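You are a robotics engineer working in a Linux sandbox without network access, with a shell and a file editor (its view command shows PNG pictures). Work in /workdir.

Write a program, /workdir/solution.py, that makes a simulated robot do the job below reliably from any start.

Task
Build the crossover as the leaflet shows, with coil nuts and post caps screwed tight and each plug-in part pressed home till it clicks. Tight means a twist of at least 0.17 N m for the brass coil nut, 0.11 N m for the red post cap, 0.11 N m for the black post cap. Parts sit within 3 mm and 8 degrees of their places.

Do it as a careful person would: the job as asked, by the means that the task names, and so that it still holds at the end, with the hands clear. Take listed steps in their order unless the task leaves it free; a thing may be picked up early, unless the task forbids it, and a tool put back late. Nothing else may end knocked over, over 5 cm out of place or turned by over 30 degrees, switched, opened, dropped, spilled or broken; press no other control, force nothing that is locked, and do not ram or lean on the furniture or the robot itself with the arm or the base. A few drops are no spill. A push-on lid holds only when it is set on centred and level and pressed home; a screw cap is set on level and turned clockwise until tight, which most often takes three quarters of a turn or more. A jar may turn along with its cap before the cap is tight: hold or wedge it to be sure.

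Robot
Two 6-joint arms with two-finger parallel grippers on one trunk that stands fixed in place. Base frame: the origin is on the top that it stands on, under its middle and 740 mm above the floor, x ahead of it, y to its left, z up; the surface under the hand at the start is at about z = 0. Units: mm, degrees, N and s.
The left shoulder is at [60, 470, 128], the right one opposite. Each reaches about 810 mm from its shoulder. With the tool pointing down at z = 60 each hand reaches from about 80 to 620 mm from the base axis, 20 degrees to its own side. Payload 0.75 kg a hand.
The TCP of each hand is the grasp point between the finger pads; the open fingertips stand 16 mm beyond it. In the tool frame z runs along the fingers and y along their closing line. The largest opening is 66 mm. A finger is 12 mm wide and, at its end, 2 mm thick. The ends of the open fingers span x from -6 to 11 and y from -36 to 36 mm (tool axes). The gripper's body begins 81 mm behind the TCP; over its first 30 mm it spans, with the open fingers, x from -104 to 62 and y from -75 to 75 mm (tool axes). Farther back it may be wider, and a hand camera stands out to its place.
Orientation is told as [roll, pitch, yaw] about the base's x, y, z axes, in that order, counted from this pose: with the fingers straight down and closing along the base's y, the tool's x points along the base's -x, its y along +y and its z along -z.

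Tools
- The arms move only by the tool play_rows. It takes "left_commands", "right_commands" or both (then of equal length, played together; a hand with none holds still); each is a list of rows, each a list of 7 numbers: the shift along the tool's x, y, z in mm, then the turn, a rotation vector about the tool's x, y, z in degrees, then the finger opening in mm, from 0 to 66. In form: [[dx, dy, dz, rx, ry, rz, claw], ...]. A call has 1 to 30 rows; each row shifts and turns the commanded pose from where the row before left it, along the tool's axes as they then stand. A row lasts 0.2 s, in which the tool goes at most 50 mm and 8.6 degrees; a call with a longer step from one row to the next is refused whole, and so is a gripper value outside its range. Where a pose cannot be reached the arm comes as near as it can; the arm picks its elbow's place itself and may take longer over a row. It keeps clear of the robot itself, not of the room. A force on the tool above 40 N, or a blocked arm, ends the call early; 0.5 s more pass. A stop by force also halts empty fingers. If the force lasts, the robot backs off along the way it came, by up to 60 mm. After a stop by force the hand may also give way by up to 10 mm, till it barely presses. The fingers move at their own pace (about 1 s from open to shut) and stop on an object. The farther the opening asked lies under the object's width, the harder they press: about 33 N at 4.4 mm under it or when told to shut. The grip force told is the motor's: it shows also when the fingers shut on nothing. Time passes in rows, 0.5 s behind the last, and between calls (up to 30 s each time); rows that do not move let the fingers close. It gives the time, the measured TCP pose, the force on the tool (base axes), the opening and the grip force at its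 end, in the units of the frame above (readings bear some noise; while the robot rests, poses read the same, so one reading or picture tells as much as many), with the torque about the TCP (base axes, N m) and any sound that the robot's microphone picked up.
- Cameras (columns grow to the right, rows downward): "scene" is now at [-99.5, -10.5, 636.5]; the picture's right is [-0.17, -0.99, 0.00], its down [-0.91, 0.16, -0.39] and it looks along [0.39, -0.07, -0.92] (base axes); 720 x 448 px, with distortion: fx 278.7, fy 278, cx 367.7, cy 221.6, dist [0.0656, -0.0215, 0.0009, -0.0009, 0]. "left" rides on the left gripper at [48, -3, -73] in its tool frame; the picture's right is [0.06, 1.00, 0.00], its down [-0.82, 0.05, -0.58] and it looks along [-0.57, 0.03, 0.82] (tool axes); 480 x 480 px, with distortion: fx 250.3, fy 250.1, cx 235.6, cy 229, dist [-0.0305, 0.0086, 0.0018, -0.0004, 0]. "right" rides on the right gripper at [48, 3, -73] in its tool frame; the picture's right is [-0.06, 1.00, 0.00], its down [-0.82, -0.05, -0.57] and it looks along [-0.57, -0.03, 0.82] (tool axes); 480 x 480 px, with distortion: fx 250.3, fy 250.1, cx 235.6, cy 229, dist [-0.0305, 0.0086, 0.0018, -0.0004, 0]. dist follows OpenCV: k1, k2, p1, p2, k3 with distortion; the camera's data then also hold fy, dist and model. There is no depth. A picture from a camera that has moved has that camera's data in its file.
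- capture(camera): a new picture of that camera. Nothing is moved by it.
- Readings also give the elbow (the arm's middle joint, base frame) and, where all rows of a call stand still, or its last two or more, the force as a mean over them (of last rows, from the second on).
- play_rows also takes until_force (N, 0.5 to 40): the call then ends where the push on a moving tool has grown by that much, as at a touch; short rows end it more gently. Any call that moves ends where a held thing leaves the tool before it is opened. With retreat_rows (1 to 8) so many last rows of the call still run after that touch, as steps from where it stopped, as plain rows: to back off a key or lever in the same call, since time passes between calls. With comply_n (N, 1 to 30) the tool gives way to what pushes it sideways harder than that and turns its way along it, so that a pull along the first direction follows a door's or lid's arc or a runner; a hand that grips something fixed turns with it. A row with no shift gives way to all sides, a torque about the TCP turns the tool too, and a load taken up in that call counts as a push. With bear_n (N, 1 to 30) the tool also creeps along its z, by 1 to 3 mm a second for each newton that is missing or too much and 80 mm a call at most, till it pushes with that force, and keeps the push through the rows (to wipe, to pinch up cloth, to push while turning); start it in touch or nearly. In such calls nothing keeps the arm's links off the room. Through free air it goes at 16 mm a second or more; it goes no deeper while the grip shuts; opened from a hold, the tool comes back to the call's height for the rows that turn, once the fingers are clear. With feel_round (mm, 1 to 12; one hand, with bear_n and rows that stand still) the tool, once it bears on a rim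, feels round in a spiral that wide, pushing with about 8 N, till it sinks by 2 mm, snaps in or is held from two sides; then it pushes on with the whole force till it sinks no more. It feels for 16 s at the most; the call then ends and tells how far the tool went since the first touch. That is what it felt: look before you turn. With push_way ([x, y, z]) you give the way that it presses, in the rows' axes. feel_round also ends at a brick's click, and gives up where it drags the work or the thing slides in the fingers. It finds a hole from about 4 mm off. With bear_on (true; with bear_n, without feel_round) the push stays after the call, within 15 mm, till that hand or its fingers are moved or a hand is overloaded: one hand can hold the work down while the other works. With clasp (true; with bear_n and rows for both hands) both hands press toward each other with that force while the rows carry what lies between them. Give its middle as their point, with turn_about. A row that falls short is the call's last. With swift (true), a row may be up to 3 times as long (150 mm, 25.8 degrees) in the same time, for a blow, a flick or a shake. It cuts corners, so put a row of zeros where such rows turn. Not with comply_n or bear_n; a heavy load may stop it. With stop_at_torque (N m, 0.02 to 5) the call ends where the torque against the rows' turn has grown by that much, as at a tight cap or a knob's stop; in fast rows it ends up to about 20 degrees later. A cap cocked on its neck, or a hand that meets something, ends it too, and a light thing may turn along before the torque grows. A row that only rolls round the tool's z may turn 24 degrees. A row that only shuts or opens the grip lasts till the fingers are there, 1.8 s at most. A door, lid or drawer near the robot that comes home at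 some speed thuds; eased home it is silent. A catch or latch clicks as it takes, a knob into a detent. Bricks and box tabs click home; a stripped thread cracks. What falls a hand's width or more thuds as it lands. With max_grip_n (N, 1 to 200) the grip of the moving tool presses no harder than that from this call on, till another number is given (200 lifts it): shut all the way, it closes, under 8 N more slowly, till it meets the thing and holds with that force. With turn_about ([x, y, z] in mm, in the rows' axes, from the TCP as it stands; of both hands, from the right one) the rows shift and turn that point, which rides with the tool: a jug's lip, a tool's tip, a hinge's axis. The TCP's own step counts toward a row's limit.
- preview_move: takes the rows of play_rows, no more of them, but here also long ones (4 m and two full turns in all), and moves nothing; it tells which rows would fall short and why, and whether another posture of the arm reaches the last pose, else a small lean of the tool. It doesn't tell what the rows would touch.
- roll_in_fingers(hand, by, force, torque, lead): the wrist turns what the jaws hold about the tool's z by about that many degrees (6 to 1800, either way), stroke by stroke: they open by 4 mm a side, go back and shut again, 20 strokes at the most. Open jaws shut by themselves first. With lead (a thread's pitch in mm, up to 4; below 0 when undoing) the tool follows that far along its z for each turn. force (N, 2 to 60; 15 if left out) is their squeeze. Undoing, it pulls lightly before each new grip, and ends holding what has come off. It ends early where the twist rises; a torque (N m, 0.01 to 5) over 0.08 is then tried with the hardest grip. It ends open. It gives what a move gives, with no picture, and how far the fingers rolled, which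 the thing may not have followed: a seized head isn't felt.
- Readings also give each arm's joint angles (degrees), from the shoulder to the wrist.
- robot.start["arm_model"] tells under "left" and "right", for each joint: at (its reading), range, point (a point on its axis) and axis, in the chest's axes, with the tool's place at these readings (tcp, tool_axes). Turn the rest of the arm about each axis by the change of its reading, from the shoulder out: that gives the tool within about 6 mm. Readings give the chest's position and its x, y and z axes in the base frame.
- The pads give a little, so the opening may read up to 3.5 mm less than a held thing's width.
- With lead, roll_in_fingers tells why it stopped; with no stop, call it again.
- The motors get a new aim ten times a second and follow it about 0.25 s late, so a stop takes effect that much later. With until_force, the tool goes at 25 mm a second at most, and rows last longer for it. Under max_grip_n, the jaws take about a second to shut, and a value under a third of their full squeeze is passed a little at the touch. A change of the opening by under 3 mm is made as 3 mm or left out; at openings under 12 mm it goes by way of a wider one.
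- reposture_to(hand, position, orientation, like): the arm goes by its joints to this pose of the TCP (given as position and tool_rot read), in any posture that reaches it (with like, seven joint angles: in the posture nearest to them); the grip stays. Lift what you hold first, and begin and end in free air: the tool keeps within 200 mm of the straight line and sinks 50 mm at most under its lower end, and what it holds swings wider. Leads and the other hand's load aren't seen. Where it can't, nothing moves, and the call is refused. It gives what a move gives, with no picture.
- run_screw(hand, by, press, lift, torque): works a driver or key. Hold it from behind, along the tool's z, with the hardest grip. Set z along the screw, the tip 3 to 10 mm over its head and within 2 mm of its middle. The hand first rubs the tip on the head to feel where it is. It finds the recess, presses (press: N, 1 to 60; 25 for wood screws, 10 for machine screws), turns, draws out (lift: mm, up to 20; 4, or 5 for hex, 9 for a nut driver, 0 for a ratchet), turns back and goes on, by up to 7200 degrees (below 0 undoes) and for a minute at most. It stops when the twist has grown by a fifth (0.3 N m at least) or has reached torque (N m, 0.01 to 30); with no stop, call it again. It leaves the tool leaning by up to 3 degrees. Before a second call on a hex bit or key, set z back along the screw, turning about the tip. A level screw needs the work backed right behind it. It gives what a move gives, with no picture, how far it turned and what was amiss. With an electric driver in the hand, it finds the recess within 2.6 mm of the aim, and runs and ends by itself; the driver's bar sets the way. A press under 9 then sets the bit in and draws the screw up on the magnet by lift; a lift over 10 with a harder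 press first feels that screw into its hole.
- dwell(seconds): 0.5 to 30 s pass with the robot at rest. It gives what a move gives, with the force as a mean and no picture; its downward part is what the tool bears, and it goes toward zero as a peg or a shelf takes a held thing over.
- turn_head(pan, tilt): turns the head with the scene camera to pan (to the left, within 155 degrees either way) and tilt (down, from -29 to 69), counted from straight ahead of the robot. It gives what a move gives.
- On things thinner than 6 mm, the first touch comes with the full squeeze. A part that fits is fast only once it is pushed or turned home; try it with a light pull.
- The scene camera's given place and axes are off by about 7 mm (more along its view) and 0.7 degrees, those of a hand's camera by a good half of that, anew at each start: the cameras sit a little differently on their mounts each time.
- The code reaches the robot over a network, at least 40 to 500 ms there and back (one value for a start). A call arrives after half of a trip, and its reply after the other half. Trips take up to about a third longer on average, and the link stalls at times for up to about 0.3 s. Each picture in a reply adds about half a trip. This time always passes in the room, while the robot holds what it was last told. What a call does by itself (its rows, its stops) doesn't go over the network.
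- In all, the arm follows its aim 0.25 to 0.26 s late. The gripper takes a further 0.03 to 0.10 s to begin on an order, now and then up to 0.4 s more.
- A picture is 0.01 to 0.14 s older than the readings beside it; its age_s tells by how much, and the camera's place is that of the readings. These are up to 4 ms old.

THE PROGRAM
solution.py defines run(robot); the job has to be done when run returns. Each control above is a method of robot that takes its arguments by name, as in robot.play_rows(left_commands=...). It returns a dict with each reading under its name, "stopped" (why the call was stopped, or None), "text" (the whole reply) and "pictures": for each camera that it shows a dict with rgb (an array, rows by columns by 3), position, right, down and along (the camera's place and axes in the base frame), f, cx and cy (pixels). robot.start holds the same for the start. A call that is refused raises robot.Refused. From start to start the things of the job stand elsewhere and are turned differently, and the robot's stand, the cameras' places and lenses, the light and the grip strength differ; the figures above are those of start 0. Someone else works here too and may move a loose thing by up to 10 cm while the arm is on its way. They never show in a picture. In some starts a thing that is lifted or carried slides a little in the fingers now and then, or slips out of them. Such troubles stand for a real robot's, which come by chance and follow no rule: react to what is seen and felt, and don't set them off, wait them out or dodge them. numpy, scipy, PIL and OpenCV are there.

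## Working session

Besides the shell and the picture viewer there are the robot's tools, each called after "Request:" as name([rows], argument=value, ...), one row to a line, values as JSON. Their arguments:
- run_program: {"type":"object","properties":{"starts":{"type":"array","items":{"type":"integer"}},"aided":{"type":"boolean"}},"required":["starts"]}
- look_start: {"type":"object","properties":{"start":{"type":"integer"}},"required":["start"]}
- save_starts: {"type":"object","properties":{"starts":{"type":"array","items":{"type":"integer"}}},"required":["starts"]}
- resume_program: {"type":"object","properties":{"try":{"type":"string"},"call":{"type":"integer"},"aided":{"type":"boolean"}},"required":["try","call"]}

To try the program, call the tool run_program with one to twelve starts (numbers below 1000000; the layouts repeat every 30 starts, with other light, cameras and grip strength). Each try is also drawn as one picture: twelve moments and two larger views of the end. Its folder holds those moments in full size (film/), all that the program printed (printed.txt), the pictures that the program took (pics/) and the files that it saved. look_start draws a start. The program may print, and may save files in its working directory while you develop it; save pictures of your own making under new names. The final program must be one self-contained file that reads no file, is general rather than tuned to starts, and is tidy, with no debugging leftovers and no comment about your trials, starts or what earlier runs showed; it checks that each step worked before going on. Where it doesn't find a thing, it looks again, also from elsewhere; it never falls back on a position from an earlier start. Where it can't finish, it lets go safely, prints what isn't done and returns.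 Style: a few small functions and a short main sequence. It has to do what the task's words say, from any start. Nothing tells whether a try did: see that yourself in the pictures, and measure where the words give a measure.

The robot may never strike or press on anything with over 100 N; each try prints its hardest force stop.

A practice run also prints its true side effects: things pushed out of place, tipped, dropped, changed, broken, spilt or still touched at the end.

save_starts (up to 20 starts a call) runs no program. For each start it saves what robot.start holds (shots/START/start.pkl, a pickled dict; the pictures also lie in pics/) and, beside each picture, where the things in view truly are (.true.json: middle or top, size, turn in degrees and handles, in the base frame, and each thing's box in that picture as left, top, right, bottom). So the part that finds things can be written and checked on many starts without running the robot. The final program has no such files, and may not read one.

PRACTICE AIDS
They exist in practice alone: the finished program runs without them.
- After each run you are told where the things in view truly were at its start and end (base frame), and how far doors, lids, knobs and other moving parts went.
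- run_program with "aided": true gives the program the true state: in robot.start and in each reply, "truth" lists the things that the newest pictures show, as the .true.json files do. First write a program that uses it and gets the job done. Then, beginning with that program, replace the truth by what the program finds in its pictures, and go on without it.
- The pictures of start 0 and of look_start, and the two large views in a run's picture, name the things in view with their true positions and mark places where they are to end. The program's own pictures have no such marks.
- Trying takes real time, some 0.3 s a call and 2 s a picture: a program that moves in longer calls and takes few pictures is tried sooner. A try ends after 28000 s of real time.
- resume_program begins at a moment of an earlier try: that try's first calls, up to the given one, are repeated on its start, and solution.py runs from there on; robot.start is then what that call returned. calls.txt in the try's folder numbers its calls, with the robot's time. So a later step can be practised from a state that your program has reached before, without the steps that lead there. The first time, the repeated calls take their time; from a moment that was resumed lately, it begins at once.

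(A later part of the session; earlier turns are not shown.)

```bash
cd /workdir/dev; cat src/10_geometry.py src/20_vision.py src/30_board.py
```

```text
from collections import namedtuple

import cv2
import numpy as np
from numpy.linalg import inv, norm
from scipy.optimize import least_squares
from scipy.spatial.transform import Rotation


# ---------------------------------------------------------------- poses (4 x 4, mm and degrees)

def pose(place=(0, 0, 0), turn=(0, 0, 0)):
    frame = np.eye(4)
    frame[:3, :3] = Rotation.from_rotvec(turn, degrees=True).as_matrix()
    frame[:3, 3] = place
    return frame


def from_axes(place, axes):
    frame = pose(place)
    frame[:3, :3] = Rotation.from_matrix(np.transpose(axes)).as_matrix()
    return frame


def twist(six):
    return pose(six[:3], six[3:])


def untwist(frame):
    return np.r_[frame[:3, 3], Rotation.from_matrix(frame[:3, :3]).as_rotvec(degrees=True)]


def apply(frame, points):
    return np.asarray(points, float) @ frame[:3, :3].T + frame[:3, 3]


def raised(frame, height):
    return pose((0, 0, height)) @ frame


def yaw_of(frame):
    return np.degrees(np.arctan2(-frame[0, 1], frame[1, 1]))


def upright(frame, height):
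    return pose((*frame[:2, 3], height), (0, 0, yaw_of(frame)))


def unit(vectors):
    return vectors / (norm(vectors, axis=-1, keepdims=True) + 1e-12)


FINGERS_DOWN = pose(turn=(0, 180, 0))


def downward(place, yaw=0.0, pitch=0.0):
    return pose(place, (0, 0, yaw)) @ pose(turn=(0, pitch, 0)) @ FINGERS_DOWN


class Trouble(Exception):
    """A step did not work."""


# ---------------------------------------------------------------- fitting outlines to a picture

class View:
    """A picture with its lens and the pose that its camera is read at."""

    def __init__(self, picture):
        self.rgb = picture["rgb"].astype(np.float32)
        self.focal = np.array([picture["f"], picture["fy"]])
        self.middle = np.array([picture["cx"], picture["cy"]])
        self.dist = picture["dist"]
        self.read = from_axes(picture["position"], [picture[k] for k in ("right", "down", "along")])
        self.pose = self.read
        self.open = np.pad(np.ones(np.subtract(self.rgb.shape[:2], 8), np.float32), 4)

    def hide(self, fingers):
        for side, tip, inner, root in fingers:
            wedge = [tip + 500 * unit(side - tip), tip, inner, inner + 500 * unit(root - inner)]
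            cv2.fillPoly(self.open, [np.int32(wedge)], 0)

    def project(self, points):
        x, y = np.moveaxis(points[..., :2] / np.maximum(points[..., 2:], 1), -1, 0)
        k1, k2, p1, p2, _ = self.dist
        r = np.minimum(x * x + y * y, 4)
        gain = 1 + k1 * r + k2 * r * r
        bent = [x * gain + 2 * p1 * x * y + p2 * (r + 2 * x * x), y * gain + 2 * p2 * x * y + p1 * (r + 2 * y * y)]
        return np.stack(bent, -1) * self.focal + self.middle

    def pixels(self, frame, points):
        return self.project(apply(inv(self.pose) @ frame, points))

    def sample(self, pixels, image=None):
        pixels = pixels.astype(np.float32)
        return cv2.remap(self.rgb if image is None else image, pixels[..., 0], pixels[..., 1],
                         cv2.INTER_LINEAR, borderMode=cv2.BORDER_REPLICATE)

    def contains(self, pixels):
        return self.sample(pixels[None], self.open)[0] > .5


# An edge point is a row: place (3), direction (3), outward normal (3), colour contrast (3), thin-line flag.
BRIGHT, DARK, GREENER, REDDER = np.array([[.5, .5, .5], [-.5, -.5, -.5], [-1, 1, 0], [1, -1, 0]])


def edges(points, along, outward, contrast, thin=False):
    columns = np.broadcast_arrays(points, along, outward, contrast)
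    return np.c_[np.hstack(columns), np.full(len(points), thin)]


def segment(a, b, outward, contrast, thin=False, step=2.0, trim=1.5):
    a, b = np.array(a, float), np.array(b, float)
    length = norm(b - a)
    run = np.linspace(trim, length - trim, max(2, int(length / step)))
    return edges(a + run[:, None] * unit(b - a), unit(b - a), outward, contrast, thin)


def circle(middle, radius, contrast, thin=False, step=2.0):
    angle = np.linspace(0, 2 * np.pi, max(10, int(2 * np.pi * radius / step)), endpoint=False)
    outward = np.c_[np.cos(angle), np.sin(angle), 0 * angle]
    return edges(middle + radius * outward, np.cross((0, 0, 1), outward), outward, contrast, thin)


def rectangle(middle, half, contrast, thin=False, step=2.0):
    sides = [((1, 0, 0), (0, 1, 0)), ((0, 1, 0), (1, 0, 0)), ((-1, 0, 0), (0, 1, 0)), ((0, -1, 0), (1, 0, 0))]
    half = np.array([*half, 0])
    return np.vstack([segment(middle + half * np.subtract(out, run), middle + half * np.add(out, run),
                              out, contrast, thin, step) for out, run in sides])


def edge_candidates(view, frame, outline, span):
    """Searches across each edge point. Gives pixels, normals, and the offsets and strengths of what lies there."""
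    at = view.pixels(frame, outline[:, :3])
    along = unit(view.pixels(frame, outline[:, :3] + .1 * outline[:, 3:6]) - at)
    normal = along[:, ::-1] * (1, -1)
    normal *= np.sign(((view.pixels(frame, outline[:, :3] + .1 * outline[:, 6:9]) - at) * normal).sum(1))[:, None]
    steps = np.arange(-span - 3, span + 3.1, .5)
    grid = at[:, None] + steps[:, None] * normal[:, None]
    profile = sum(view.sample(grid + k * along[:, None]) for k in (-1, 0, 1)) / 3
    level = cv2.blur(profile, (13, 1))[:, 6:-6] + 15
    step = ((profile[:, 4:-8] - profile[:, 8:-4]) / level * outline[:, None, 9:12]).sum(2)
    sides = profile[:, 1:-11].mean(2), profile[:, 11:-1].mean(2)
    crest = profile[:, 6:-6].mean(2)
    ridge = (crest - sum(sides) / 2) / level.mean(2) * (crest > np.maximum(*sides) + 2)
    score = np.maximum(np.where(outline[:, 12:] > 0, ridge, step), 0)
    before, here, after = score[:, :-2], score[:, 1:-1], score[:, 2:]
    offset = steps[7:-7] + np.clip(.25 * (before - after) / np.minimum(before - 2 * here + after, -1e-6), -.25, .25)
    return at, normal, offset, np.where((here > before) & (here >= after), here ** 2 / (here ** 2 + .01), 0)


# share and whole tell how much was matched of the outline's visible points, and of all its points.
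Fit = namedtuple("Fit", "frame share whole")


def fit_outline(views, outline_of, start, leeway, widths=(5, 3, 2, 1.2, .8, .6), axes=np.eye(4)):
    """Moves a rigid model from start till its edges lie on those of the pictures.

    leeway is how far it is expected to shift and turn along axes, which ride with it."""
    def frame_at(six):
        return start @ axes @ twist(six) @ inv(axes)

    six, stiffness = np.zeros(6), 1 / np.square(leeway)
    for width in widths:
        frame, moved, matches, count = frame_at(six), [frame_at(six + .01 * e) for e in np.eye(6)], [], 0
        for view in views:
            outline = outline_of(view, frame)
            count += len(outline)
            outline = outline[view.contains(view.pixels(frame, outline[:, :3]))]
            if len(outline) < 8:
                return Fit(start, 0.0, 0.0)
            at, normal, offset, strength = edge_candidates(view, frame, outline, np.ceil(2.5 * width))
            slopes = [((view.pixels(other, outline[:, :3]) - at) * normal).sum(1) / .01 for other in moved]
            matches.append((offset, strength, np.transpose(slopes)))
        offset, strength, slopes = map(np.vstack, zip(*matches))
        change = np.zeros(6)
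        for _ in range(5):
            weight = strength * np.exp(-.5 * ((offset - (slopes @ change)[:, None]) / width) ** 2)
            total = weight.sum(1)
            found, trust = (weight * offset).sum(1) / (total + 1e-9), total / (total + .15)
            pull = slopes.T * trust / width ** 2
            change = np.linalg.solve(pull @ slopes + np.diag(stiffness), pull @ found - stiffness * six)
        six = six + change
    return Fit(frame_at(six), trust.mean(), trust.sum() / count)


# ---------------------------------------------------------------- the board (x to the right, y away, z = 0 on its top)

BOARD_TOP, BLOCK_TOP, TRAY_FLOOR = 22.6, 19.0, 5.0
SPOTS = {"L1": (-88, 36), "L2": (90, 36), "IN+": (-105, -52), "IN-": (-48, -52), "C1": (-22, 52),
         "C2": (30, 52), "C3": (-22, 0), "R1": (30, 0), "R2": (30, -52), "F1": (90, -52)}
SOCKETS = ("C1", "C2", "C3", "R1", "R2", "F1")
TRACKS = [((-105, -35), (-105, 0)), ((-105, 0), (-88, 36)), ((-88, 36), (-42, 49)), ((-3, 52), (11, 52)),
          ((50, 48.7), (90, 36)), ((90, 36), (118, 0)), ((118, 0), (118, -52)), ((60, -52), (60, -20)),
          ((60, -20), (49, -9.3)), ((11, 0), (-3, 0)), ((-48, 0), (-48, -35)), ((-31, -52), (11, -52))]


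def spot(name, height=0.0):
    return np.array([*SPOTS[name], height])


def board_print():
    marks = [rectangle(np.zeros(3), (130, 85), GREENER, step=4),
             circle(spot("L1"), 28.74, BRIGHT, thin=True), circle(spot("L2"), 21.68, BRIGHT, thin=True),
             circle(spot("IN+"), 15, REDDER), circle(spot("IN-"), 15, REDDER)]
    for name in SOCKETS:
        marks.append(rectangle(spot(name), (18.73, 10.18), BRIGHT, thin=True))
        for side in (-9.5, 9.5):
            marks += [circle(spot(name) + (side, 0, 0), 4.25, BRIGHT), circle(spot(name) + (side, 0, 0), 2, DARK)]
    for a, b in TRACKS:
        a, b = np.array([*a, 0.]), np.array([*b, 0.])
        across = np.cross(unit(b - a), (0, 0, 1))
        marks += [segment(a + 2.92 * out, b + 2.92 * out, out, BRIGHT, step=3, trim=3) for out in (across, -across)]
    return np.vstack(marks)


PRINT = board_print()


def match_board(view, guess, span, turns, heights=(-10, 0, 10)):
    """Coarse pose of the board: where its white print correlates best with the picture laid flat."""
    pattern = np.zeros((191, 281), np.float32)
    for x, y in np.round(PRINT[PRINT[:, 12] > 0, :2] + (140, 95)).astype(int):
        cv2.circle(pattern, (x, y), 1, 1, -1)
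    pattern = cv2.GaussianBlur(pattern, (0, 0), 1.2) - cv2.GaussianBlur(pattern, (0, 0), 5)
    grey = cv2.GaussianBlur(np.log(view.rgb.mean(2) + 15), (0, 0), .8)
    lines = np.minimum(cv2.morphologyEx(grey, cv2.MORPH_TOPHAT, np.ones((9, 9))), .4)
    lines = np.pad(cv2.GaussianBlur(lines, (0, 0), 1)[1:-1, 1:-1], 1)
    x, y = np.meshgrid(np.arange(-140 - span, 141 + span), np.arange(-95 - span, 96 + span))
    matches = []
    for frame in (guess @ pose((0, 0, height), (0, 0, turn)) for turn in turns for height in heights):
        flat = view.sample(view.pixels(frame, np.stack([x, y, 0 * x], -1)), lines)
        _, score, _, where = cv2.minMaxLoc(cv2.matchTemplate(flat, pattern, cv2.TM_CCORR))
        matches.append((score, frame @ pose((where[0] - span, where[1] - span, 0))))
    return max(matches, key=lambda match: match[0])[1]
```

```bash
cd /workdir/dev; cat src/35_parts.py src/40_arm.py
```

```text
# ---------------------------------------------------------------- the parts (origin in the middle of the underside)

def brick(length, width, low, high):
    return np.array([(x * length / 2, y * width / 2, z) for x in (-1, 1) for y in (-1, 1) for z in (low, high)])


def drum(radius, low, high):
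    return np.vstack([circle((0, 0, z), radius, DARK, step=radius / 4)[:, :3] for z in (low, high)])


def roller(radius, length, height):
    return drum(radius, -length / 2, length / 2)[:, ::-1] + (0, 0, height)


def rings(height, contrast, outer, inner=None):
    top = [circle((0, 0, height), outer, contrast, step=1)]
    return np.vstack(top + [circle((0, 0, height), inner, -np.array(contrast), step=1)] if inner else top)


# colour: log(red / green), log(blue / green) and log brightness; contrast: the mix of channels that it is rich in.
Look = namedtuple("Look", "colour contrast rings body", defaults=[np.zeros((0, 13)), None])
COPPER, BRASS, RED, BLACK, BLUE = (1, 0, -.7), (.6, .8, -.7), (1, -1, 0), (0, -.6, -.7), (-1, 0, 1)
LOOKS = {
    "large coil": Look((.62, -.65, 4.2), COPPER, rings(26, COPPER, 25.8, 11)),
    "small coil": Look((.62, -.65, 4.2), COPPER, rings(20, COPPER, 18.7, 11)),
    "brass coil nut": Look((.2, -.72, 4.7), BRASS, rings(13, BRASS, 11.9, 3.2)),
    "red post cap": Look((.92, -.1, 4.6), RED, rings(20, RED, 10.5)),
    "black post cap": Look((0, -.03, 4.0), BLACK, rings(20, BLACK, 10.5)),
    "blue plug-in capacitor": Look((-.3, .5, 4.1), BLUE, rings(47.4, np.negative(BLUE), 8.2), drum(10.2, 10.6, 47)),
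    "red capacitor": Look((.93, -.12, 4.4), RED, body=brick(29.8, 14.4, 10.2, 38.4)),
    "yellow capacitor": Look((.21, -1.0, 4.6), (0, 1, -1), body=roller(8.05, 27.1, 19.8)),
    "white resistor": Look((.03, -.08, 5.3), (0, 0, 1), body=brick(32.9, 11.2, 10.7, 23.2)),
    "green resistor": Look((-.58, -.45, 4.5), (-1, 1, 0), body=roller(6, 27.2, 17)),
    "orange fuse": Look((.58, -.7, 4.6), (1, -.3, -.7), body=brick(25.2, 9.1, 22, 27.8))}
PLUG_BASE = brick(33.5, 15.5, 0, 11.3)

# grasp is the height of the TCP on the part. The others are heights over the board: the part meets its stud
# or sockets at touch, slides on freely to rest and is home at seat. A part that rolls is not squared by the jaws.
Part = namedtuple("Part", "name kind spot width height grasp touch rest seat torque rolls", defaults=[0.0, False])
PARTS = [Part("large coil", "coil", "L1", 54, 26, 22, 34.5, 0, 0),
         Part("small coil", "coil", "L2", 40, 20, 20, 28.5, 0, 0),
         Part("brass coil nut", "thread", "L1", 24, 13, 18.5, 34.5, 31.5, 25, .17),
         Part("brass coil nut", "thread", "L2", 24, 13, 18.5, 28.5, 25.5, 19, .17),
         Part("red post cap", "thread", "IN+", 21.5, 20, 21, 19.5, 12, 7.5, .11),
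         Part("black post cap", "thread", "IN-", 21.5, 20, 21, 19.5, 12, 7.5, .11),
         Part("blue plug-in capacitor", "plug", "C1", 21, 47, 22, 12, 5.5, 0, rolls=True),
         Part("red capacitor", "plug", "C2", 16, 38, 21, 12, 5.5, 0),
         Part("yellow capacitor", "plug", "C3", 17, 28, 21, 12, 5.5, 0),
         Part("white resistor", "plug", "R1", 16, 23, 20, 12, 5.5, 0),
         Part("green resistor", "plug", "R2", 16, 23, 20, 12, 5.5, 0),
         Part("orange fuse", "plug", "F1", 16, 27, 20, 12, 5.5, 0)]


def silhouette(view, frame, solid, contrast):
    corners = solid[cv2.convexHull(np.float32(view.pixels(frame, solid)), returnPoints=False)[:, 0]]
    sides = [segment(a, b, unit((a + b) / 2 - solid.mean(0)), contrast, step=1.5, trim=min(1, norm(b - a) / 4))
             for a, b in zip(corners, np.roll(corners, 1, 0))]
    return np.vstack(sides), np.float32(view.pixels(frame, corners))


def part_outline(view, frame, look):
    if look.body is None:
        return look.rings
    body, cover = silhouette(view, frame, look.body, look.contrast)
    base, _ = silhouette(view, frame, PLUG_BASE, DARK)
    seen = [cv2.pointPolygonTest(cover, tuple(at), True) < -1.5 for at in view.pixels(frame, base[:, :3])]
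    return np.vstack([look.rings, body, base[seen]])


def fit_part(view, part, starts, leeway, widths=(6, 4, 2.5, 1.5, 1, .8)):
    """The best of the fits that begin at these frames."""
    leeway = np.multiply(leeway, (1, 1, 1, 1, 1, 1 if part.kind == "plug" else 1e-3))
    fits = [fit_outline([view], lambda view, frame: part_outline(view, frame, LOOKS[part.name]), start, leeway, widths,
                        pose((0, 0, part.height / 2))) for start in starts]
    return max(fits, key=lambda fit: fit.whole, default=Fit(None, 0.0, 0.0))


def blobs(view, part, near, reach, floor):
    """Places on this floor, within reach of near, where a patch of the part's colour and size is seen."""
    steps = np.arange(-reach - 40, reach + 41, 2.0)
    x, y = np.meshgrid(near[0] + steps, near[1] + steps)
    pixels = view.pixels(pose((0, 0, floor + .75 * part.height)), np.stack([x, y, 0 * x], -1))
    look, level = LOOKS[part.name], np.log(view.sample(pixels, cv2.GaussianBlur(view.rgb, (0, 0), 1)) + 12)
    colour = level @ np.array([(1, -1, 0), (0, -1, 1), (1 / 3, 1 / 3, 1 / 3)]).T
    like = np.exp(-.5 * norm((colour - look.colour) / (.25, .25, .8), axis=-1) ** 2) * view.sample(pixels, view.open)
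    like, rich, around = (cv2.GaussianBlur(image, (0, 0), part.width / narrow) for image, narrow in
                          [(like, 7), (level @ look.contrast, 7), (level @ look.contrast, 2.5)])
    score = like * (rich - around)
    peaks = (score == cv2.dilate(score, np.ones((9, 9)))) & (score > .02) & (np.hypot(x - near[0], y - near[1]) < reach)
    return [(x[peaks][i], y[peaks][i], floor) for i in np.argsort(-score[peaks])[:8]]


def floor_at(view, board, part, place):
    """The height that the part would stand at there; None where a part may be mounted already."""
    u, v, _ = apply(inv(board), place)
    if any(np.hypot(u - x, v - y) < 20 for name, (x, y) in SPOTS.items() if name not in SOCKETS):
        return None
    if abs(u) < 130 and abs(v) < 85:
        return BOARD_TOP
    if part.kind == "plug":
        return BLOCK_TOP
    around = view.sample(view.pixels(pose(place), drum(part.width / 2 + 8, 0, 0))[None])[0] + 12
    return TRAY_FLOOR if np.median(around[:, 2] / around[:, 0]) > 1.35 else 0


def spot_part(view, board, part):
    """The best fit of a loose part of this kind in the picture."""
    floors, yaws = ([BLOCK_TOP], (50, 70, 90, 110, 130)) if part.kind == "plug" else ([0, TRAY_FLOOR, BOARD_TOP], [0])
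    starts = [pose(place, (0, 0, yaw)) for floor in floors for place in blobs(view, part, view.tool[:2, 3], 200, floor)
              if floor_at(view, board, part, place) == floor for yaw in yaws]
    return fit_part(view, part, starts, (6, 6, .5, .2, .2, 12))


# ---------------------------------------------------------------- one arm with its camera

JOINTS = [0, 1, 3, 4, 5, 6]
STIFFNESS = 3.5
FINGER = np.array([(14.11, 13.9, -12), (8.67, .38, 16.55), (-1.08, -.15, 15.16), (-17.85, 4.61, -30)])


def finger_corners(gap):
    return [(FINGER + (0, gap / 2, 0)) * (1, side, 1) for side in (1, -1)]


def finger_outline(gap):
    lines = []
    for side, corners in zip((1, -1), finger_corners(gap)):
        for a, b, outward in zip(corners, corners[1:], [(1, 0, 0), (0, -side, 0), (0, -side, 0)]):
            lines.append(segment(a, b, outward, DARK, trim=2.5))
    return np.vstack(lines)


class Arm:
    """Moves and looks in true coordinates, once it has been calibrated on the board.

    held is the gripped part's pose in the hand; origin is where it was taken from, as long as it is loose."""

    def __init__(self, robot, side):
        self.robot, self.side, self.reading = robot, side, robot.start
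        self.sign = 1 if side == "left" else -1
        self.model = robot.start["arm_model"][side]
        self.chest = from_axes(robot.start["chest position"], robot.start["chest axes"])
        self.shoulder = apply(self.chest, self.model["point"][1])
        self.aim = self.read_pose()
        self.opening = 66.0
        self.read_mount = inv(self.aim) @ View(robot.start["pictures"][side]).read
        self.held = self.origin = None
        self.clicked = False
        self.forget()

    def forget(self):
        self.mount, self.base = self.read_mount, np.eye(4)
        self.offsets, self.bias = np.zeros(6), np.zeros(6)

    def get(self, name):
        return self.reading[f"{self.side}_{name}"]

    def joints(self):
        return np.array(self.get("joint angles"))[JOINTS]

    def read_pose(self):
        turn = Rotation.from_euler("xyz", self.get("tool_rot"), degrees=True).as_rotvec(degrees=True)
        return pose(self.get("position"), turn) @ FINGERS_DOWN

    def forward(self, joints):
        frame = self.chest
        for joint, angle in zip(JOINTS, joints):
            point = np.array(self.model["point"][joint])
            turn = pose(turn=unit(np.array(self.model["axis"][joint])) * (angle - self.model["at"][joint]))
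            frame = frame @ pose(point - apply(turn, point)) @ turn
        return frame @ from_axes(self.model["tcp"], self.model["tool_axes"])

    def inverse(self, target):
        joints = self.joints()
        for _ in range(40):
            here = inv(self.forward(joints))
            error = untwist(here @ target)
            if norm(error) < .02:
                return joints
            slopes = np.stack([untwist(here @ self.forward(joints + .01 * e)) / .01 for e in np.eye(6)], 1)
            change = np.linalg.lstsq(slopes, error, rcond=None)[0]
            joints = joints + change / max(1, abs(change).max() / 15)
            joints[2] = max(joints[2], 2)
        raise Trouble(f"the {self.side} hand cannot reach {np.round(target[:3, 3])}")

    def correction(self, joints):
        """What turns a read pose into the true one."""
        return self.base @ self.forward(joints + self.offsets) @ inv(self.forward(joints))

    def pose(self):
        return self.correction(self.joints()) @ self.read_pose()

    def look(self):
        view = View(self.robot.capture(camera=self.side)["pictures"][self.side])
        view.joints, view.gap = self.joints(), self.get("finger_gap")
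        view.read_tool, view.tool = self.read_pose(), self.pose()
        view.pose = view.tool @ self.mount
        view.hide([view.pixels(view.tool, corners) for corners in finger_corners(view.gap)])
        return view

    def rows_to(self, aim, step=35.0):
        """Rows along the straight line from the present aim to a new one."""
        shift, turn = aim[:3, 3] - self.aim[:3, 3], untwist(inv(self.aim) @ aim)[3:]
        count = int(max(1, np.ceil(norm(shift) / step), np.ceil(norm(turn) / 8)))
        rows = []
        for _ in range(count):
            six = np.r_[shift @ self.aim[:3, :3], turn] / count
            rows.append([*map(float, six), float(self.opening)])
            self.aim = self.aim @ twist(six)
        return rows

    def still(self, count):
        return [[0.0] * 6 + [float(self.opening)]] * count

    def play(self, rows, **options):
        """Tells whether the torque asked for was met. Any other stop is a trouble."""
        for first in range(0, len(rows), 30):
            self.reading = self.robot.play_rows(**{f"{self.side}_commands": rows[first:first + 30]}, **options)
            self.clicked |= any(sound in str(self.reading.get("heard")) for sound in ("snap", "click"))
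            stop = self.reading["stopped"] or next((key for key in self.reading if "out of reach" in key), None)
            if stop:
                self.catch_up()
                if "torque grew" in stop:
                    return True
                raise Trouble(stop)
        return False

    def catch_up(self):
        """Takes the hand to be commanded to where it is."""
        self.aim, self.bias = self.read_pose(), np.zeros(6)

    def solve(self, target):
        return self.inverse(inv(self.base) @ target) - self.offsets

    def friction(self, target):
        """By how many degrees each joint trails its command there."""
        return np.array([.09, .5 + norm((target[:3, 3] - self.shoulder)[:2]) / 900, .36, .03, .03, .08])

    def go(self, *targets, step=35.0):
        """The command runs ahead by each joint's friction, and is taken back at the end so that nothing creeps on."""
        joints, way, rows = self.inverse(self.read_pose()), np.zeros(6), []
        for target in targets:
            goal = self.solve(target)
            way = np.clip(way + (goal - joints) / .1, -1, 1)
            ahead = self.bias + way * self.friction(target)
            if abs(goal - joints).max() > .5:
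                rows += self.rows_to(self.forward(joints + ahead))
            rows += self.rows_to(self.forward(goal + ahead), step)
            joints = goal
        self.play(rows + self.still(2) + self.rows_to(self.forward(joints + self.bias)))

    def press(self, goal, force, step=2.0):
        """Aims past goal by as much as each joint yields to the force, so that the push is straight down."""
        joints = self.solve(goal)
        levers = np.array([self.forward(joints + .01 * e)[2, 3] for e in np.eye(6)]) - self.forward(joints)[2, 3]
        ahead = self.friction(goal) * np.clip((joints - self.solve(raised(goal, 5))) / .1, -1, 1)
        yielding = -force * np.degrees(levers / .01) / 1000 / STIFFNESS
        self.play(self.rows_to(self.forward(joints + self.bias + ahead + yielding), step) + self.still(2))

    def relax(self):
        self.play(self.rows_to(self.forward(self.inverse(self.read_pose()) + self.bias), 8))

    def roll(self, angle, rate, advance=0.0, **options):
        """Turns the wrist alone, clockwise as seen from behind the hand."""
        count = int(max(1, np.ceil(abs(angle) / rate)))
        self.aim = self.aim @ pose((0, 0, advance), (0, 0, angle))
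        return self.play([[0, 0, advance / count, 0, 0, angle / count, float(self.opening)]] * count + self.still(2),
                         **options)

    def wound(self):
        """How far the wrist stands clockwise of its middle."""
        return -self.sign * self.joints()[5]

    def grip(self, opening):
        self.opening = opening
        self.play(self.still(1))

    def settle(self, goal, within, tries=10):
        """In free air: goes on correcting till the readings say that the hand is at the goal."""
        too_high, bias = 0, self.bias
        for _ in range(tries):
            error = self.pose()[:3, 3] - goal[:3, 3]
            if (abs(error) < within).all():
                return
            too_high += error[2]
            if too_high > 25:
                self.bias = bias
                raise Trouble(f"something is under the {self.side} hand")
            self.bias = self.bias + .6 * (self.solve(goal) - self.inverse(self.read_pose()))
            self.go(goal)


def find_mount(arm, view):
    """Where the camera truly sits on the gripper, from the outline of the open fingers."""
    outline, view.open[4:-4, 4:-4] = finger_outline(view.gap), 1
    fits = [fit_outline([view], lambda *_: outline, view.pose @ inv(arm.read_mount) @ pose(shift), (4, 4, 4, .1, .1, .1),
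                        (8, 5, 3, 2, 1.2, .8, .6), arm.read_mount)
            for shift in [(0, 0, 0), (5, 0, 0), (-5, 0, 0), (0, 5, 0), (0, -5, 0)]]
    best = max(fits, key=lambda fit: fit.whole)
    return untwist(inv(arm.read_mount) @ inv(best.frame) @ view.pose), best.share


def calibrate(arm, board, sightings):
    """Fits the joints' offsets, the arm's stand and the camera's tilt to pictures of the board."""
    mounts = [find_mount(arm, view) for view, _ in sightings]
    clear = [six for six, share in mounts if share > .8 * max(share for _, share in mounts)]
    by_fingers = arm.read_mount @ twist(np.median(clear, 0))
    tips = pose((4, 0, 16))
    spread = np.array([.1, .4, .4, 6, 3, 6] + [20, 20, 8, .2, .2, 6] + [.4] * 3)

    def misfit(scaled):
        values = scaled * spread
        arm.offsets, arm.base = values[:6], pose(arm.shoulder) @ twist(values[6:12]) @ pose(-arm.shoulder)
        arm.mount = tips @ pose(turn=values[12:]) @ inv(tips) @ by_fingers
        errors = [untwist(inv(arm.correction(view.joints) @ view.read_tool) @ board @ camera @ inv(arm.mount))
                  for view, camera in sightings]
        return np.r_[np.ravel(np.divide(errors, [.5, .5, .5, .2, .2, .2])), scaled]

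    solution = least_squares(misfit, np.zeros(15), method="lm", max_nfev=120)
    return np.sqrt(np.mean(np.square(misfit(solution.x))))
```

```bash
cd /workdir/dev; cat src/50_setup.py src/60_handling.py src/70_main.py
```

```text
# ---------------------------------------------------------------- moving about

CLEAR = 78.0
LEANS = sorted(range(-21, 19, 3), key=abs)


def strain(arm, target):
    """By how many mm the pose overstretches the arm, or swings the right elbow out to the wall beside it."""
    wrist = apply(inv(arm.base) @ target, (0, 0, -200)) - arm.shoulder
    rise = np.arctan2(wrist[2], norm(wrist[:2])) + np.arccos(min(1, norm(wrist) / 606))
    swing = 303 * np.cos(rise) * unit(wrist[:2])[1]
    return max(0, norm(wrist) - 590, -28 - swing if arm.side == "right" else 0)


def eased(arm, target):
    """The pose, leant toward or away from the shoulder as far as it takes to be free of strain."""
    place = target[:3, 3]
    across = unit(np.cross((0, 0, 1), place - arm.shoulder))
    return min((pose(place, lean * across) @ pose(-place) @ target for lean in LEANS), key=lambda at: strain(arm, at))


def above(arm, frame, level):
    return eased(arm, raised(frame, max(0, level - frame[2, 3])))


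def travel(arm, target, level=CLEAR + 20):
    """Up, across at a level where the TCP clears everything, and down."""
    if strain(arm, target) > 10:
        raise Trouble(f"the {arm.side} hand cannot reach {np.round(target[:3, 3])}")
    arm.go(above(arm, arm.pose(), level), above(arm, target, level), target, step=30)
    arm.catch_up()


def park(arm):
    target = downward((270, arm.sign * 300, 170))
    if norm(arm.pose()[:3, 3] - target[:3, 3]) > 40:
        travel(arm, target, 130)


# ---------------------------------------------------------------- finding the board and calibrating on it

def sight_board(view, guess, span, turn):
    start = match_board(view, guess, span, range(-turn, turn + 1, 3))
    fit = fit_outline([view], lambda *_: PRINT, start, (10, 10, 10, 4, 4, 4))
    return fit.frame if fit.share > .5 and fit.whole > .22 else None


def find_board(arm):
    for x, y in [(260, 50), (200, 50), (320, 50), (260, 150), (260, -20)]:
        travel(arm, eased(arm, downward((x, arm.sign * y, 200), 0, 20)))
        board = sight_board(arm.look(), pose((290, 0, BOARD_TOP), (0, 0, -90)), 130, 30)
        if board is not None:
            return board
    raise Trouble("the board was not found")


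def survey_board(arm, board):
    """Looks at the board from several sides and calibrates the arm on it. Tells whether the pictures agree."""
    sightings, guess = [], board
    for x, y, z, yaw, pitch in [(20, 50, 140, 0, 20), (60, 70, 110, 0, 0), (20, 60, 110, -45, 10),
                                (-10, 30, 110, -90, 15), (-30, 0, 110, -90, -5), (-10, 100, 120, -45, 30)]:
        place = np.array([board[0, 3] + x, board[1, 3] + arm.sign * y, z])
        targets = [downward(place + back * unit(arm.shoulder - place), arm.sign * yaw, pitch)
                   for back in range(0, 200, 10)]
        arm.go(min(targets, key=lambda target: strain(arm, target)))
        view = arm.look()
        seen = sight_board(view, guess, 30, 15)
        if seen is not None:
            sightings.append((view, inv(seen) @ view.pose))
            guess = seen
    park(arm)
    return len(sightings) >= 4 and calibrate(arm, board, sightings) < 2.5


class Bench:
    """Both arms, calibrated, and where the board was last seen."""

    def __init__(self, left, right):
        self.left, self.right = left, right
        park(right)
        for _ in range(3):
            left.forget()
            right.forget()
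            self.board = pose((*find_board(left)[:2, 3], BOARD_TOP), (0, 0, -90))
            if survey_board(left, self.board) and survey_board(right, self.board):
                return
        raise Trouble("the arms could not be calibrated on the board")

    def other(self, arm):
        return self.right if arm is self.left else self.left

    def see_board(self, view):
        """Follows the board, which stands loose."""
        fit = fit_outline([view], lambda *_: PRINT, self.board, (3, 3, .5, .2, .2, 1))
        if fit.share < .42 or fit.whole < .04:
            raise Trouble("the board is not where it was")
        self.board = fit.frame

    def refind_board(self, arm):
        park(self.other(arm))
        travel(arm, eased(arm, downward((*self.board[:2, 3] + (-10, arm.sign * 50), 170), 0, 15)))
        seen = sight_board(arm.look(), self.board, 120, 30)
        if seen is not None:
            self.board = upright(seen, BOARD_TOP)

    def place(self, part, height, where=None):
        """The part's frame, at this height over its spot or over another place on the board."""
        place = (*(where or SPOTS[part.spot]), height)
        return self.board @ pose(place, (0, 0, 180 if part.kind == "plug" else 90))


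# ---------------------------------------------------------------- finding and picking up

def look_outs(bench, first):
    """Poses from which the arms see first a tray, then the board, then the other tray."""
    second = bench.other(first)
    for arm, aside in [(first, 270), (first, 70), (second, 70), (second, 270)]:
        for x, y in [(0, 0), (70, 0), (-70, 0), (0, 80), (0, -80)]:
            target = eased(arm, downward((*bench.board[:2, 3] + (x - 15, arm.sign * (aside + y)), 140), 0, 10))
            if strain(arm, target) == 0:
                yield arm, target


def search(bench, part):
    """Gives the arm that sees the loose part, and the part's frame."""
    sightings = []
    for arm, target in look_outs(bench, bench.right if part.kind == "plug" else bench.left):
        park(bench.other(arm))
        arm.opening = 66
        travel(arm, target)
        sightings.append((arm, spot_part(arm.look(), bench.board, part)))
        if sightings[-1][1].whole > .68:
            break
    arm, fit = max(sightings, key=lambda sighting: sighting[1].whole)
    if fit.whole < .5:
        raise Trouble(f"the {part.name} was not found")
    floor = min((0, TRAY_FLOOR, BLOCK_TOP, BOARD_TOP), key=lambda height: abs(height - fit.frame[2, 3]))
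    return arm, upright(fit.frame, floor)


def choose_hold(bench, arm, part, frame):
    """The hand's pose on the part: upright, but for a plug-in as leant as it takes to reach it and its sockets."""
    choices = [downward((0, 0, part.grasp), 0, lean) for lean in (LEANS if part.kind == "plug" else [0])]
    ends = raised(frame, 22), bench.place(part, 22)
    return min(choices, key=lambda hold: max(strain(arm, end @ hold) for end in ends))


def refit(arm, part, frame):
    starts = [pose((x, y, 0)) @ frame for x, y in [(0, 0), (5, 0), (-5, 0), (0, 5), (0, -5)]]
    fit = fit_part(arm.look(), part, starts, (4, 4, .3, .2, .2, 1.5))
    if fit.whole < .48:
        raise Trouble(f"the {part.name} is no longer where it was")
    return upright(fit.frame, frame[2, 3])


def centred(part, held):
    """The jaws centre a part and square it up; only its place and lean along them are left open."""
    square = pose((held[0, 3], 0, held[2, 3]), (0, np.degrees(np.arctan2(held[0, 2], held[2, 2])), 0))
    return square @ pose(turn=(0, 0, yaw_of(inv(square) @ held))) if part.rolls else square


def gape(part):
    return min(66, part.width + 19)


def holds(arm):
    return arm.opening == 0 and arm.get("finger_gap") > 4


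def check_grip(arm, part):
    if not holds(arm) or arm.get("finger_gap") > part.width + 2.5:
        raise Trouble(f"the {part.name} is not in the fingers")


def grasp(bench, arm, part, frame):
    """Comes down on the part in stages, with a new look at each, and grips it."""
    park(bench.other(arm))
    hold = choose_hold(bench, arm, part, frame)
    arm.opening = gape(part)
    travel(arm, eased(arm, raised(frame @ hold, 55)))
    frame = refit(arm, part, frame)
    for height, within in [(part.height + 2, (1.5, 1.5, 3)), (0, (.7, .7, 1))]:
        goal = eased(arm, raised(frame @ hold, height)) if height else frame @ hold
        arm.go(goal, step=12)
        arm.settle(goal, within, 6)
        frame = refit(arm, part, frame)
    arm.grip(0)
    arm.held, arm.clicked = centred(part, inv(arm.pose()) @ frame), False
    check_grip(arm, part)


def pick(bench, arm, part, frame):
    grasp(bench, arm, part, frame)
    arm.origin = arm.pose() @ arm.held
    arm.go(raised(arm.pose(), 18), step=5)
    check_grip(arm, part)


def let_go(arm, part):
    arm.relax()
    arm.grip(max(arm.opening, gape(part)))
    arm.origin = None


def withdraw(arm, part):
    """Opens the hand, lifts it clear and unwinds the wrist."""
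    let_go(arm, part)
    if arm.pose()[2, 3] < CLEAR + 20:
        arm.go(eased(arm, raised(arm.pose(), 45)), step=12)
    if abs(arm.wound() + arm.sign * 50) > 110:
        arm.roll(-arm.sign * 50 - arm.wound(), 24)


# ---------------------------------------------------------------- carrying and putting down

NUDGES = [(0, 0, 0), (0, 0, 0), (1.5, 0, 2), (-1.5, 0, -2), (0, 0, 0), (0, 1.5, 2), (0, -1.5, -2), (2.8, 0, 0),
          (0, 0, 0), (-2.8, 0, 0), (1.6, 1.6, 4), (-1.6, -1.6, -4), (0, 0, 0), (1.6, -1.6, -4), (-1.6, 1.6, 4)]


def nudged(frame, nudge):
    return frame @ pose((*nudge[:2], 0), (0, 0, nudge[2]))


def follow_slide(view, part, held):
    """The part's pose in the hand: as before, unless it is clearly seen to have slid.

    A roll is only read high up, away from the shadow and the print that would pass for the edges of the part's base."""
    frame = view.tool @ held
    yaws, roll = ((-10, 0, 10), 6) if part.rolls and frame[2, 3] > BOARD_TOP + 35 else ([0], .1)
    starts = [nudged(raised(frame, -drop), (0, 0, yaw)) for drop in (0, 4, 8, 12) for yaw in yaws]
    stayed = fit_part(view, part, [frame], (.4, .4, .2, .1, .2, .1), (1.5, 1, .8))
    slid = fit_part(view, part, starts, (.8, .3, 3, .2, 3, roll), (3, 2, 1.5, 1, .8))
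    seen = centred(part, inv(view.tool) @ slid.frame)
    change = untwist(inv(held) @ seen)
    clearly = slid.whole > 1.2 * stayed.whole and (norm(change[:3]) > 3.5 or abs(change[4]) > 10)
    return seen if slid.whole > .4 and (clearly or part.rolls) else held


def sight(arm, part):
    check_grip(arm, part)
    view = arm.look()
    arm.held = follow_slide(view, part, arm.held)
    return view


def carry(arm, part, frame):
    """Brings the held part over this frame, high enough to clear the others."""
    level = CLEAR + part.grasp + (12 if part.kind == "plug" else 0)
    target = frame @ inv(arm.held)
    travel(arm, above(arm, raised(target, 15), level), level)
    return sight(arm, part)


def slip_in(arm, goal, depth):
    """Lowers the hand lightly from just above goal. If it does not sink by this depth, lifts it again."""
    arm.settle(raised(goal, 3), (.4, .4, 1.5))
    arm.press(raised(goal, -depth - 1), 3)
    if arm.pose()[2, 3] < goal[2, 3] - depth / 2:
        return True
    arm.relax()
    arm.go(raised(goal, 4), step=4)
    return False


def set_down(arm, part, frame):
    """Stands the part at this frame; a plug-in goes back into its holes."""
    plug = part.kind == "plug"
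    carry(arm, part, frame)
    goal = frame @ inv(arm.held)
    arm.go(raised(goal, 18 if plug else 6), step=12)
    if not plug:
        arm.settle(raised(goal, 3), (1, 1, 1.5))
    elif not any(slip_in(arm, nudged(raised(frame, part.touch), nudge) @ inv(arm.held), 6) for nudge in NUDGES):
        raise Trouble(f"the {part.name} does not go back into its holes")
    for depth in range(0, 16, 4):
        arm.press(raised(goal, -depth), 2, step=3)
        if arm.pose()[2, 3] > goal[2, 3] - depth - 1:
            break
    withdraw(arm, part)


def engage(bench, arm, part):
    """Lowers the part till it slips on to its stud or into its sockets."""
    for tries, nudge in enumerate(NUDGES):
        if tries % 4 == 0:
            bench.see_board(carry(arm, part, bench.place(part, part.touch)))
            arm.go(bench.place(part, part.touch + 6) @ inv(arm.held), step=12)
        bench.see_board(sight(arm, part))
        goal = nudged(bench.place(part, part.touch), nudge) @ inv(arm.held)
        if slip_in(arm, goal, min(6, part.touch - part.rest)):
            return
    raise Trouble(f"the {part.name} does not go on to {part.spot}")


# ---------------------------------------------------------------- fastening

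def height_on_spot(bench, arm, part):
    """How high the part is seen to sit on its spot; None if it is not seen there."""
    view = arm.look()
    bench.see_board(view)
    starts = [bench.place(part, height) for height in np.unique(np.linspace(part.seat, part.rest, 4))]
    fit = fit_part(view, part, starts, (.3, .3, 2, .1, .1, .5), (2, 1.5, 1, .8))
    return apply(inv(bench.board), fit.frame[:3, 3])[2] if fit.whole > .42 else None


def slide_home(bench, arm, part):
    goal = bench.place(part, 0) @ inv(arm.held)
    arm.press(goal, 3, step=4)
    if arm.pose()[2, 3] > goal[2, 3] + 5:
        raise Trouble(f"the {part.name} sticks on its stud")


def click_home(bench, arm, part):
    if norm(arm.held[:3, 3]) > part.grasp + 4.5:
        withdraw(arm, part)
        grasp(bench, arm, part, bench.place(part, part.rest))
    for force in (6, 10, 14, 18, 22, 26):
        if not arm.clicked:
            arm.press(bench.place(part, 0) @ inv(arm.held), force)
    if not arm.clicked:
        raise Trouble(f"the {part.name} did not click")


def regrip(bench, arm, part):
    """Winds the open hand back and takes a new, centred grip. Gives the part's height."""
    let_go(arm, part)
    arm.roll(-160 - arm.wound(), 24)
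    height = height_on_spot(bench, arm, part)
    if height is None:
        raise Trouble(f"the {part.name} is not on {part.spot}")
    arm.settle(downward(bench.place(part, height + part.grasp + 1)[:3, 3], yaw_of(arm.pose())), (.7, .7, 1.5), 6)
    arm.grip(0)
    check_grip(arm, part)
    return height


def tighten(arm, part):
    """Turns on in small steps till the wrist feels clearly more twist than the part needs."""
    twists = []
    while len(twists) < 14 and arm.wound() < 168:
        arm.roll(2.5, 2.5)
        twists.append(arm.get("moment")[2])
        if len(twists) > 1 and twists[-1] > part.torque + .14 and twists[-2] > part.torque + .04:
            return True
    return len(twists) == 14 and min(twists[-4:]) > part.torque + .07


def screw_home(bench, arm, part):
    arm.origin = None
    aslant = abs(arm.held[0, 3]) > 2.5 or abs(arm.held[0, 2]) > .06
    height = regrip(bench, arm, part) if aslant else part.rest
    for _ in range(14):
        angle, nearly_home = 160 - arm.wound(), height - part.seat < 2.2
        if arm.roll(angle, 12 if nearly_home else 22, angle / 360, stop_at_torque=.1):
            if nearly_home and tighten(arm, part):
                return
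        height = regrip(bench, arm, part)
    raise Trouble(f"the {part.name} on {part.spot} does not get tight")


# ---------------------------------------------------------------- the job

FASTEN = {"coil": slide_home, "thread": screw_home, "plug": click_home}
HANDOVERS = [(-45, -10), (-25, -18), (0, -26), (25, -26)]


def fetch(bench, owner, part, yaw):
    """Gets the part into the owner's hand; if only the other hand reaches it, by way of a free place on the board."""
    arm, frame = search(bench, part)
    if part.kind != "plug":
        frame = pose(frame[:3, 3], (0, 0, yaw))
    if arm is not owner:
        pick(bench, arm, part, frame)
        frame = min((bench.place(part, 0, where) for where in HANDOVERS),
                    key=lambda at: max(strain(each, raised(at, 65) @ FINGERS_DOWN) for each in (arm, owner)))
        set_down(arm, part, frame)
    pick(bench, owner, part, frame)


def inspect(bench, arm, part):
    """Looks at the part's spot from above. Gives the part's height there, or None."""
    arm.opening = gape(part)
    frame = bench.place(part, part.seat)
    travel(arm, eased(arm, raised(frame @ choose_hold(bench, arm, part, frame), 45)))
    return height_on_spot(bench, arm, part)


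def free_hands(bench, part):
    """Puts back what a hand still carries, and lifts both hands clear."""
    for arm in (bench.left, bench.right):
        if arm.origin is not None and holds(arm):
            set_down(arm, part, arm.origin)
        withdraw(arm, part)


def install(bench, part):
    """Tells whether the part has been put on its spot and made fast."""
    owner = bench.left if SPOTS[part.spot][0] < -40 else bench.right
    for attempt, yaw in enumerate((0, 0, -45, 45, -80, 0, -45, 45)):
        try:
            height = None
            if attempt:
                free_hands(bench, part)
                bench.refind_board(owner)
                height = inspect(bench, owner, part) if part.kind == "thread" else None
            if height is None:
                fetch(bench, owner, part, yaw)
                engage(bench, owner, part)
            else:
                grasp(bench, owner, part, bench.place(part, height))
            FASTEN[part.kind](bench, owner, part)
        except Trouble as trouble:
            print(f"A step went wrong: {trouble}.")
        else:
            withdraw(owner, part)
            return True
    free_hands(bench, part)
    return False


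def run(robot):
    left, right, todo = Arm(robot, "left"), Arm(robot, "right"), list(PARTS)
    try:
        bench = Bench(left, right)
        while todo and install(bench, todo[0]):
            todo.pop(0)
        park(left)
        park(right)
    except (Trouble, robot.Refused) as trouble:
        print(f"Stopped: {trouble}.")
    print("Not done: " + ", ".join(f"{part.name} on {part.spot}" for part in todo) if todo else "The crossover is built.")
```

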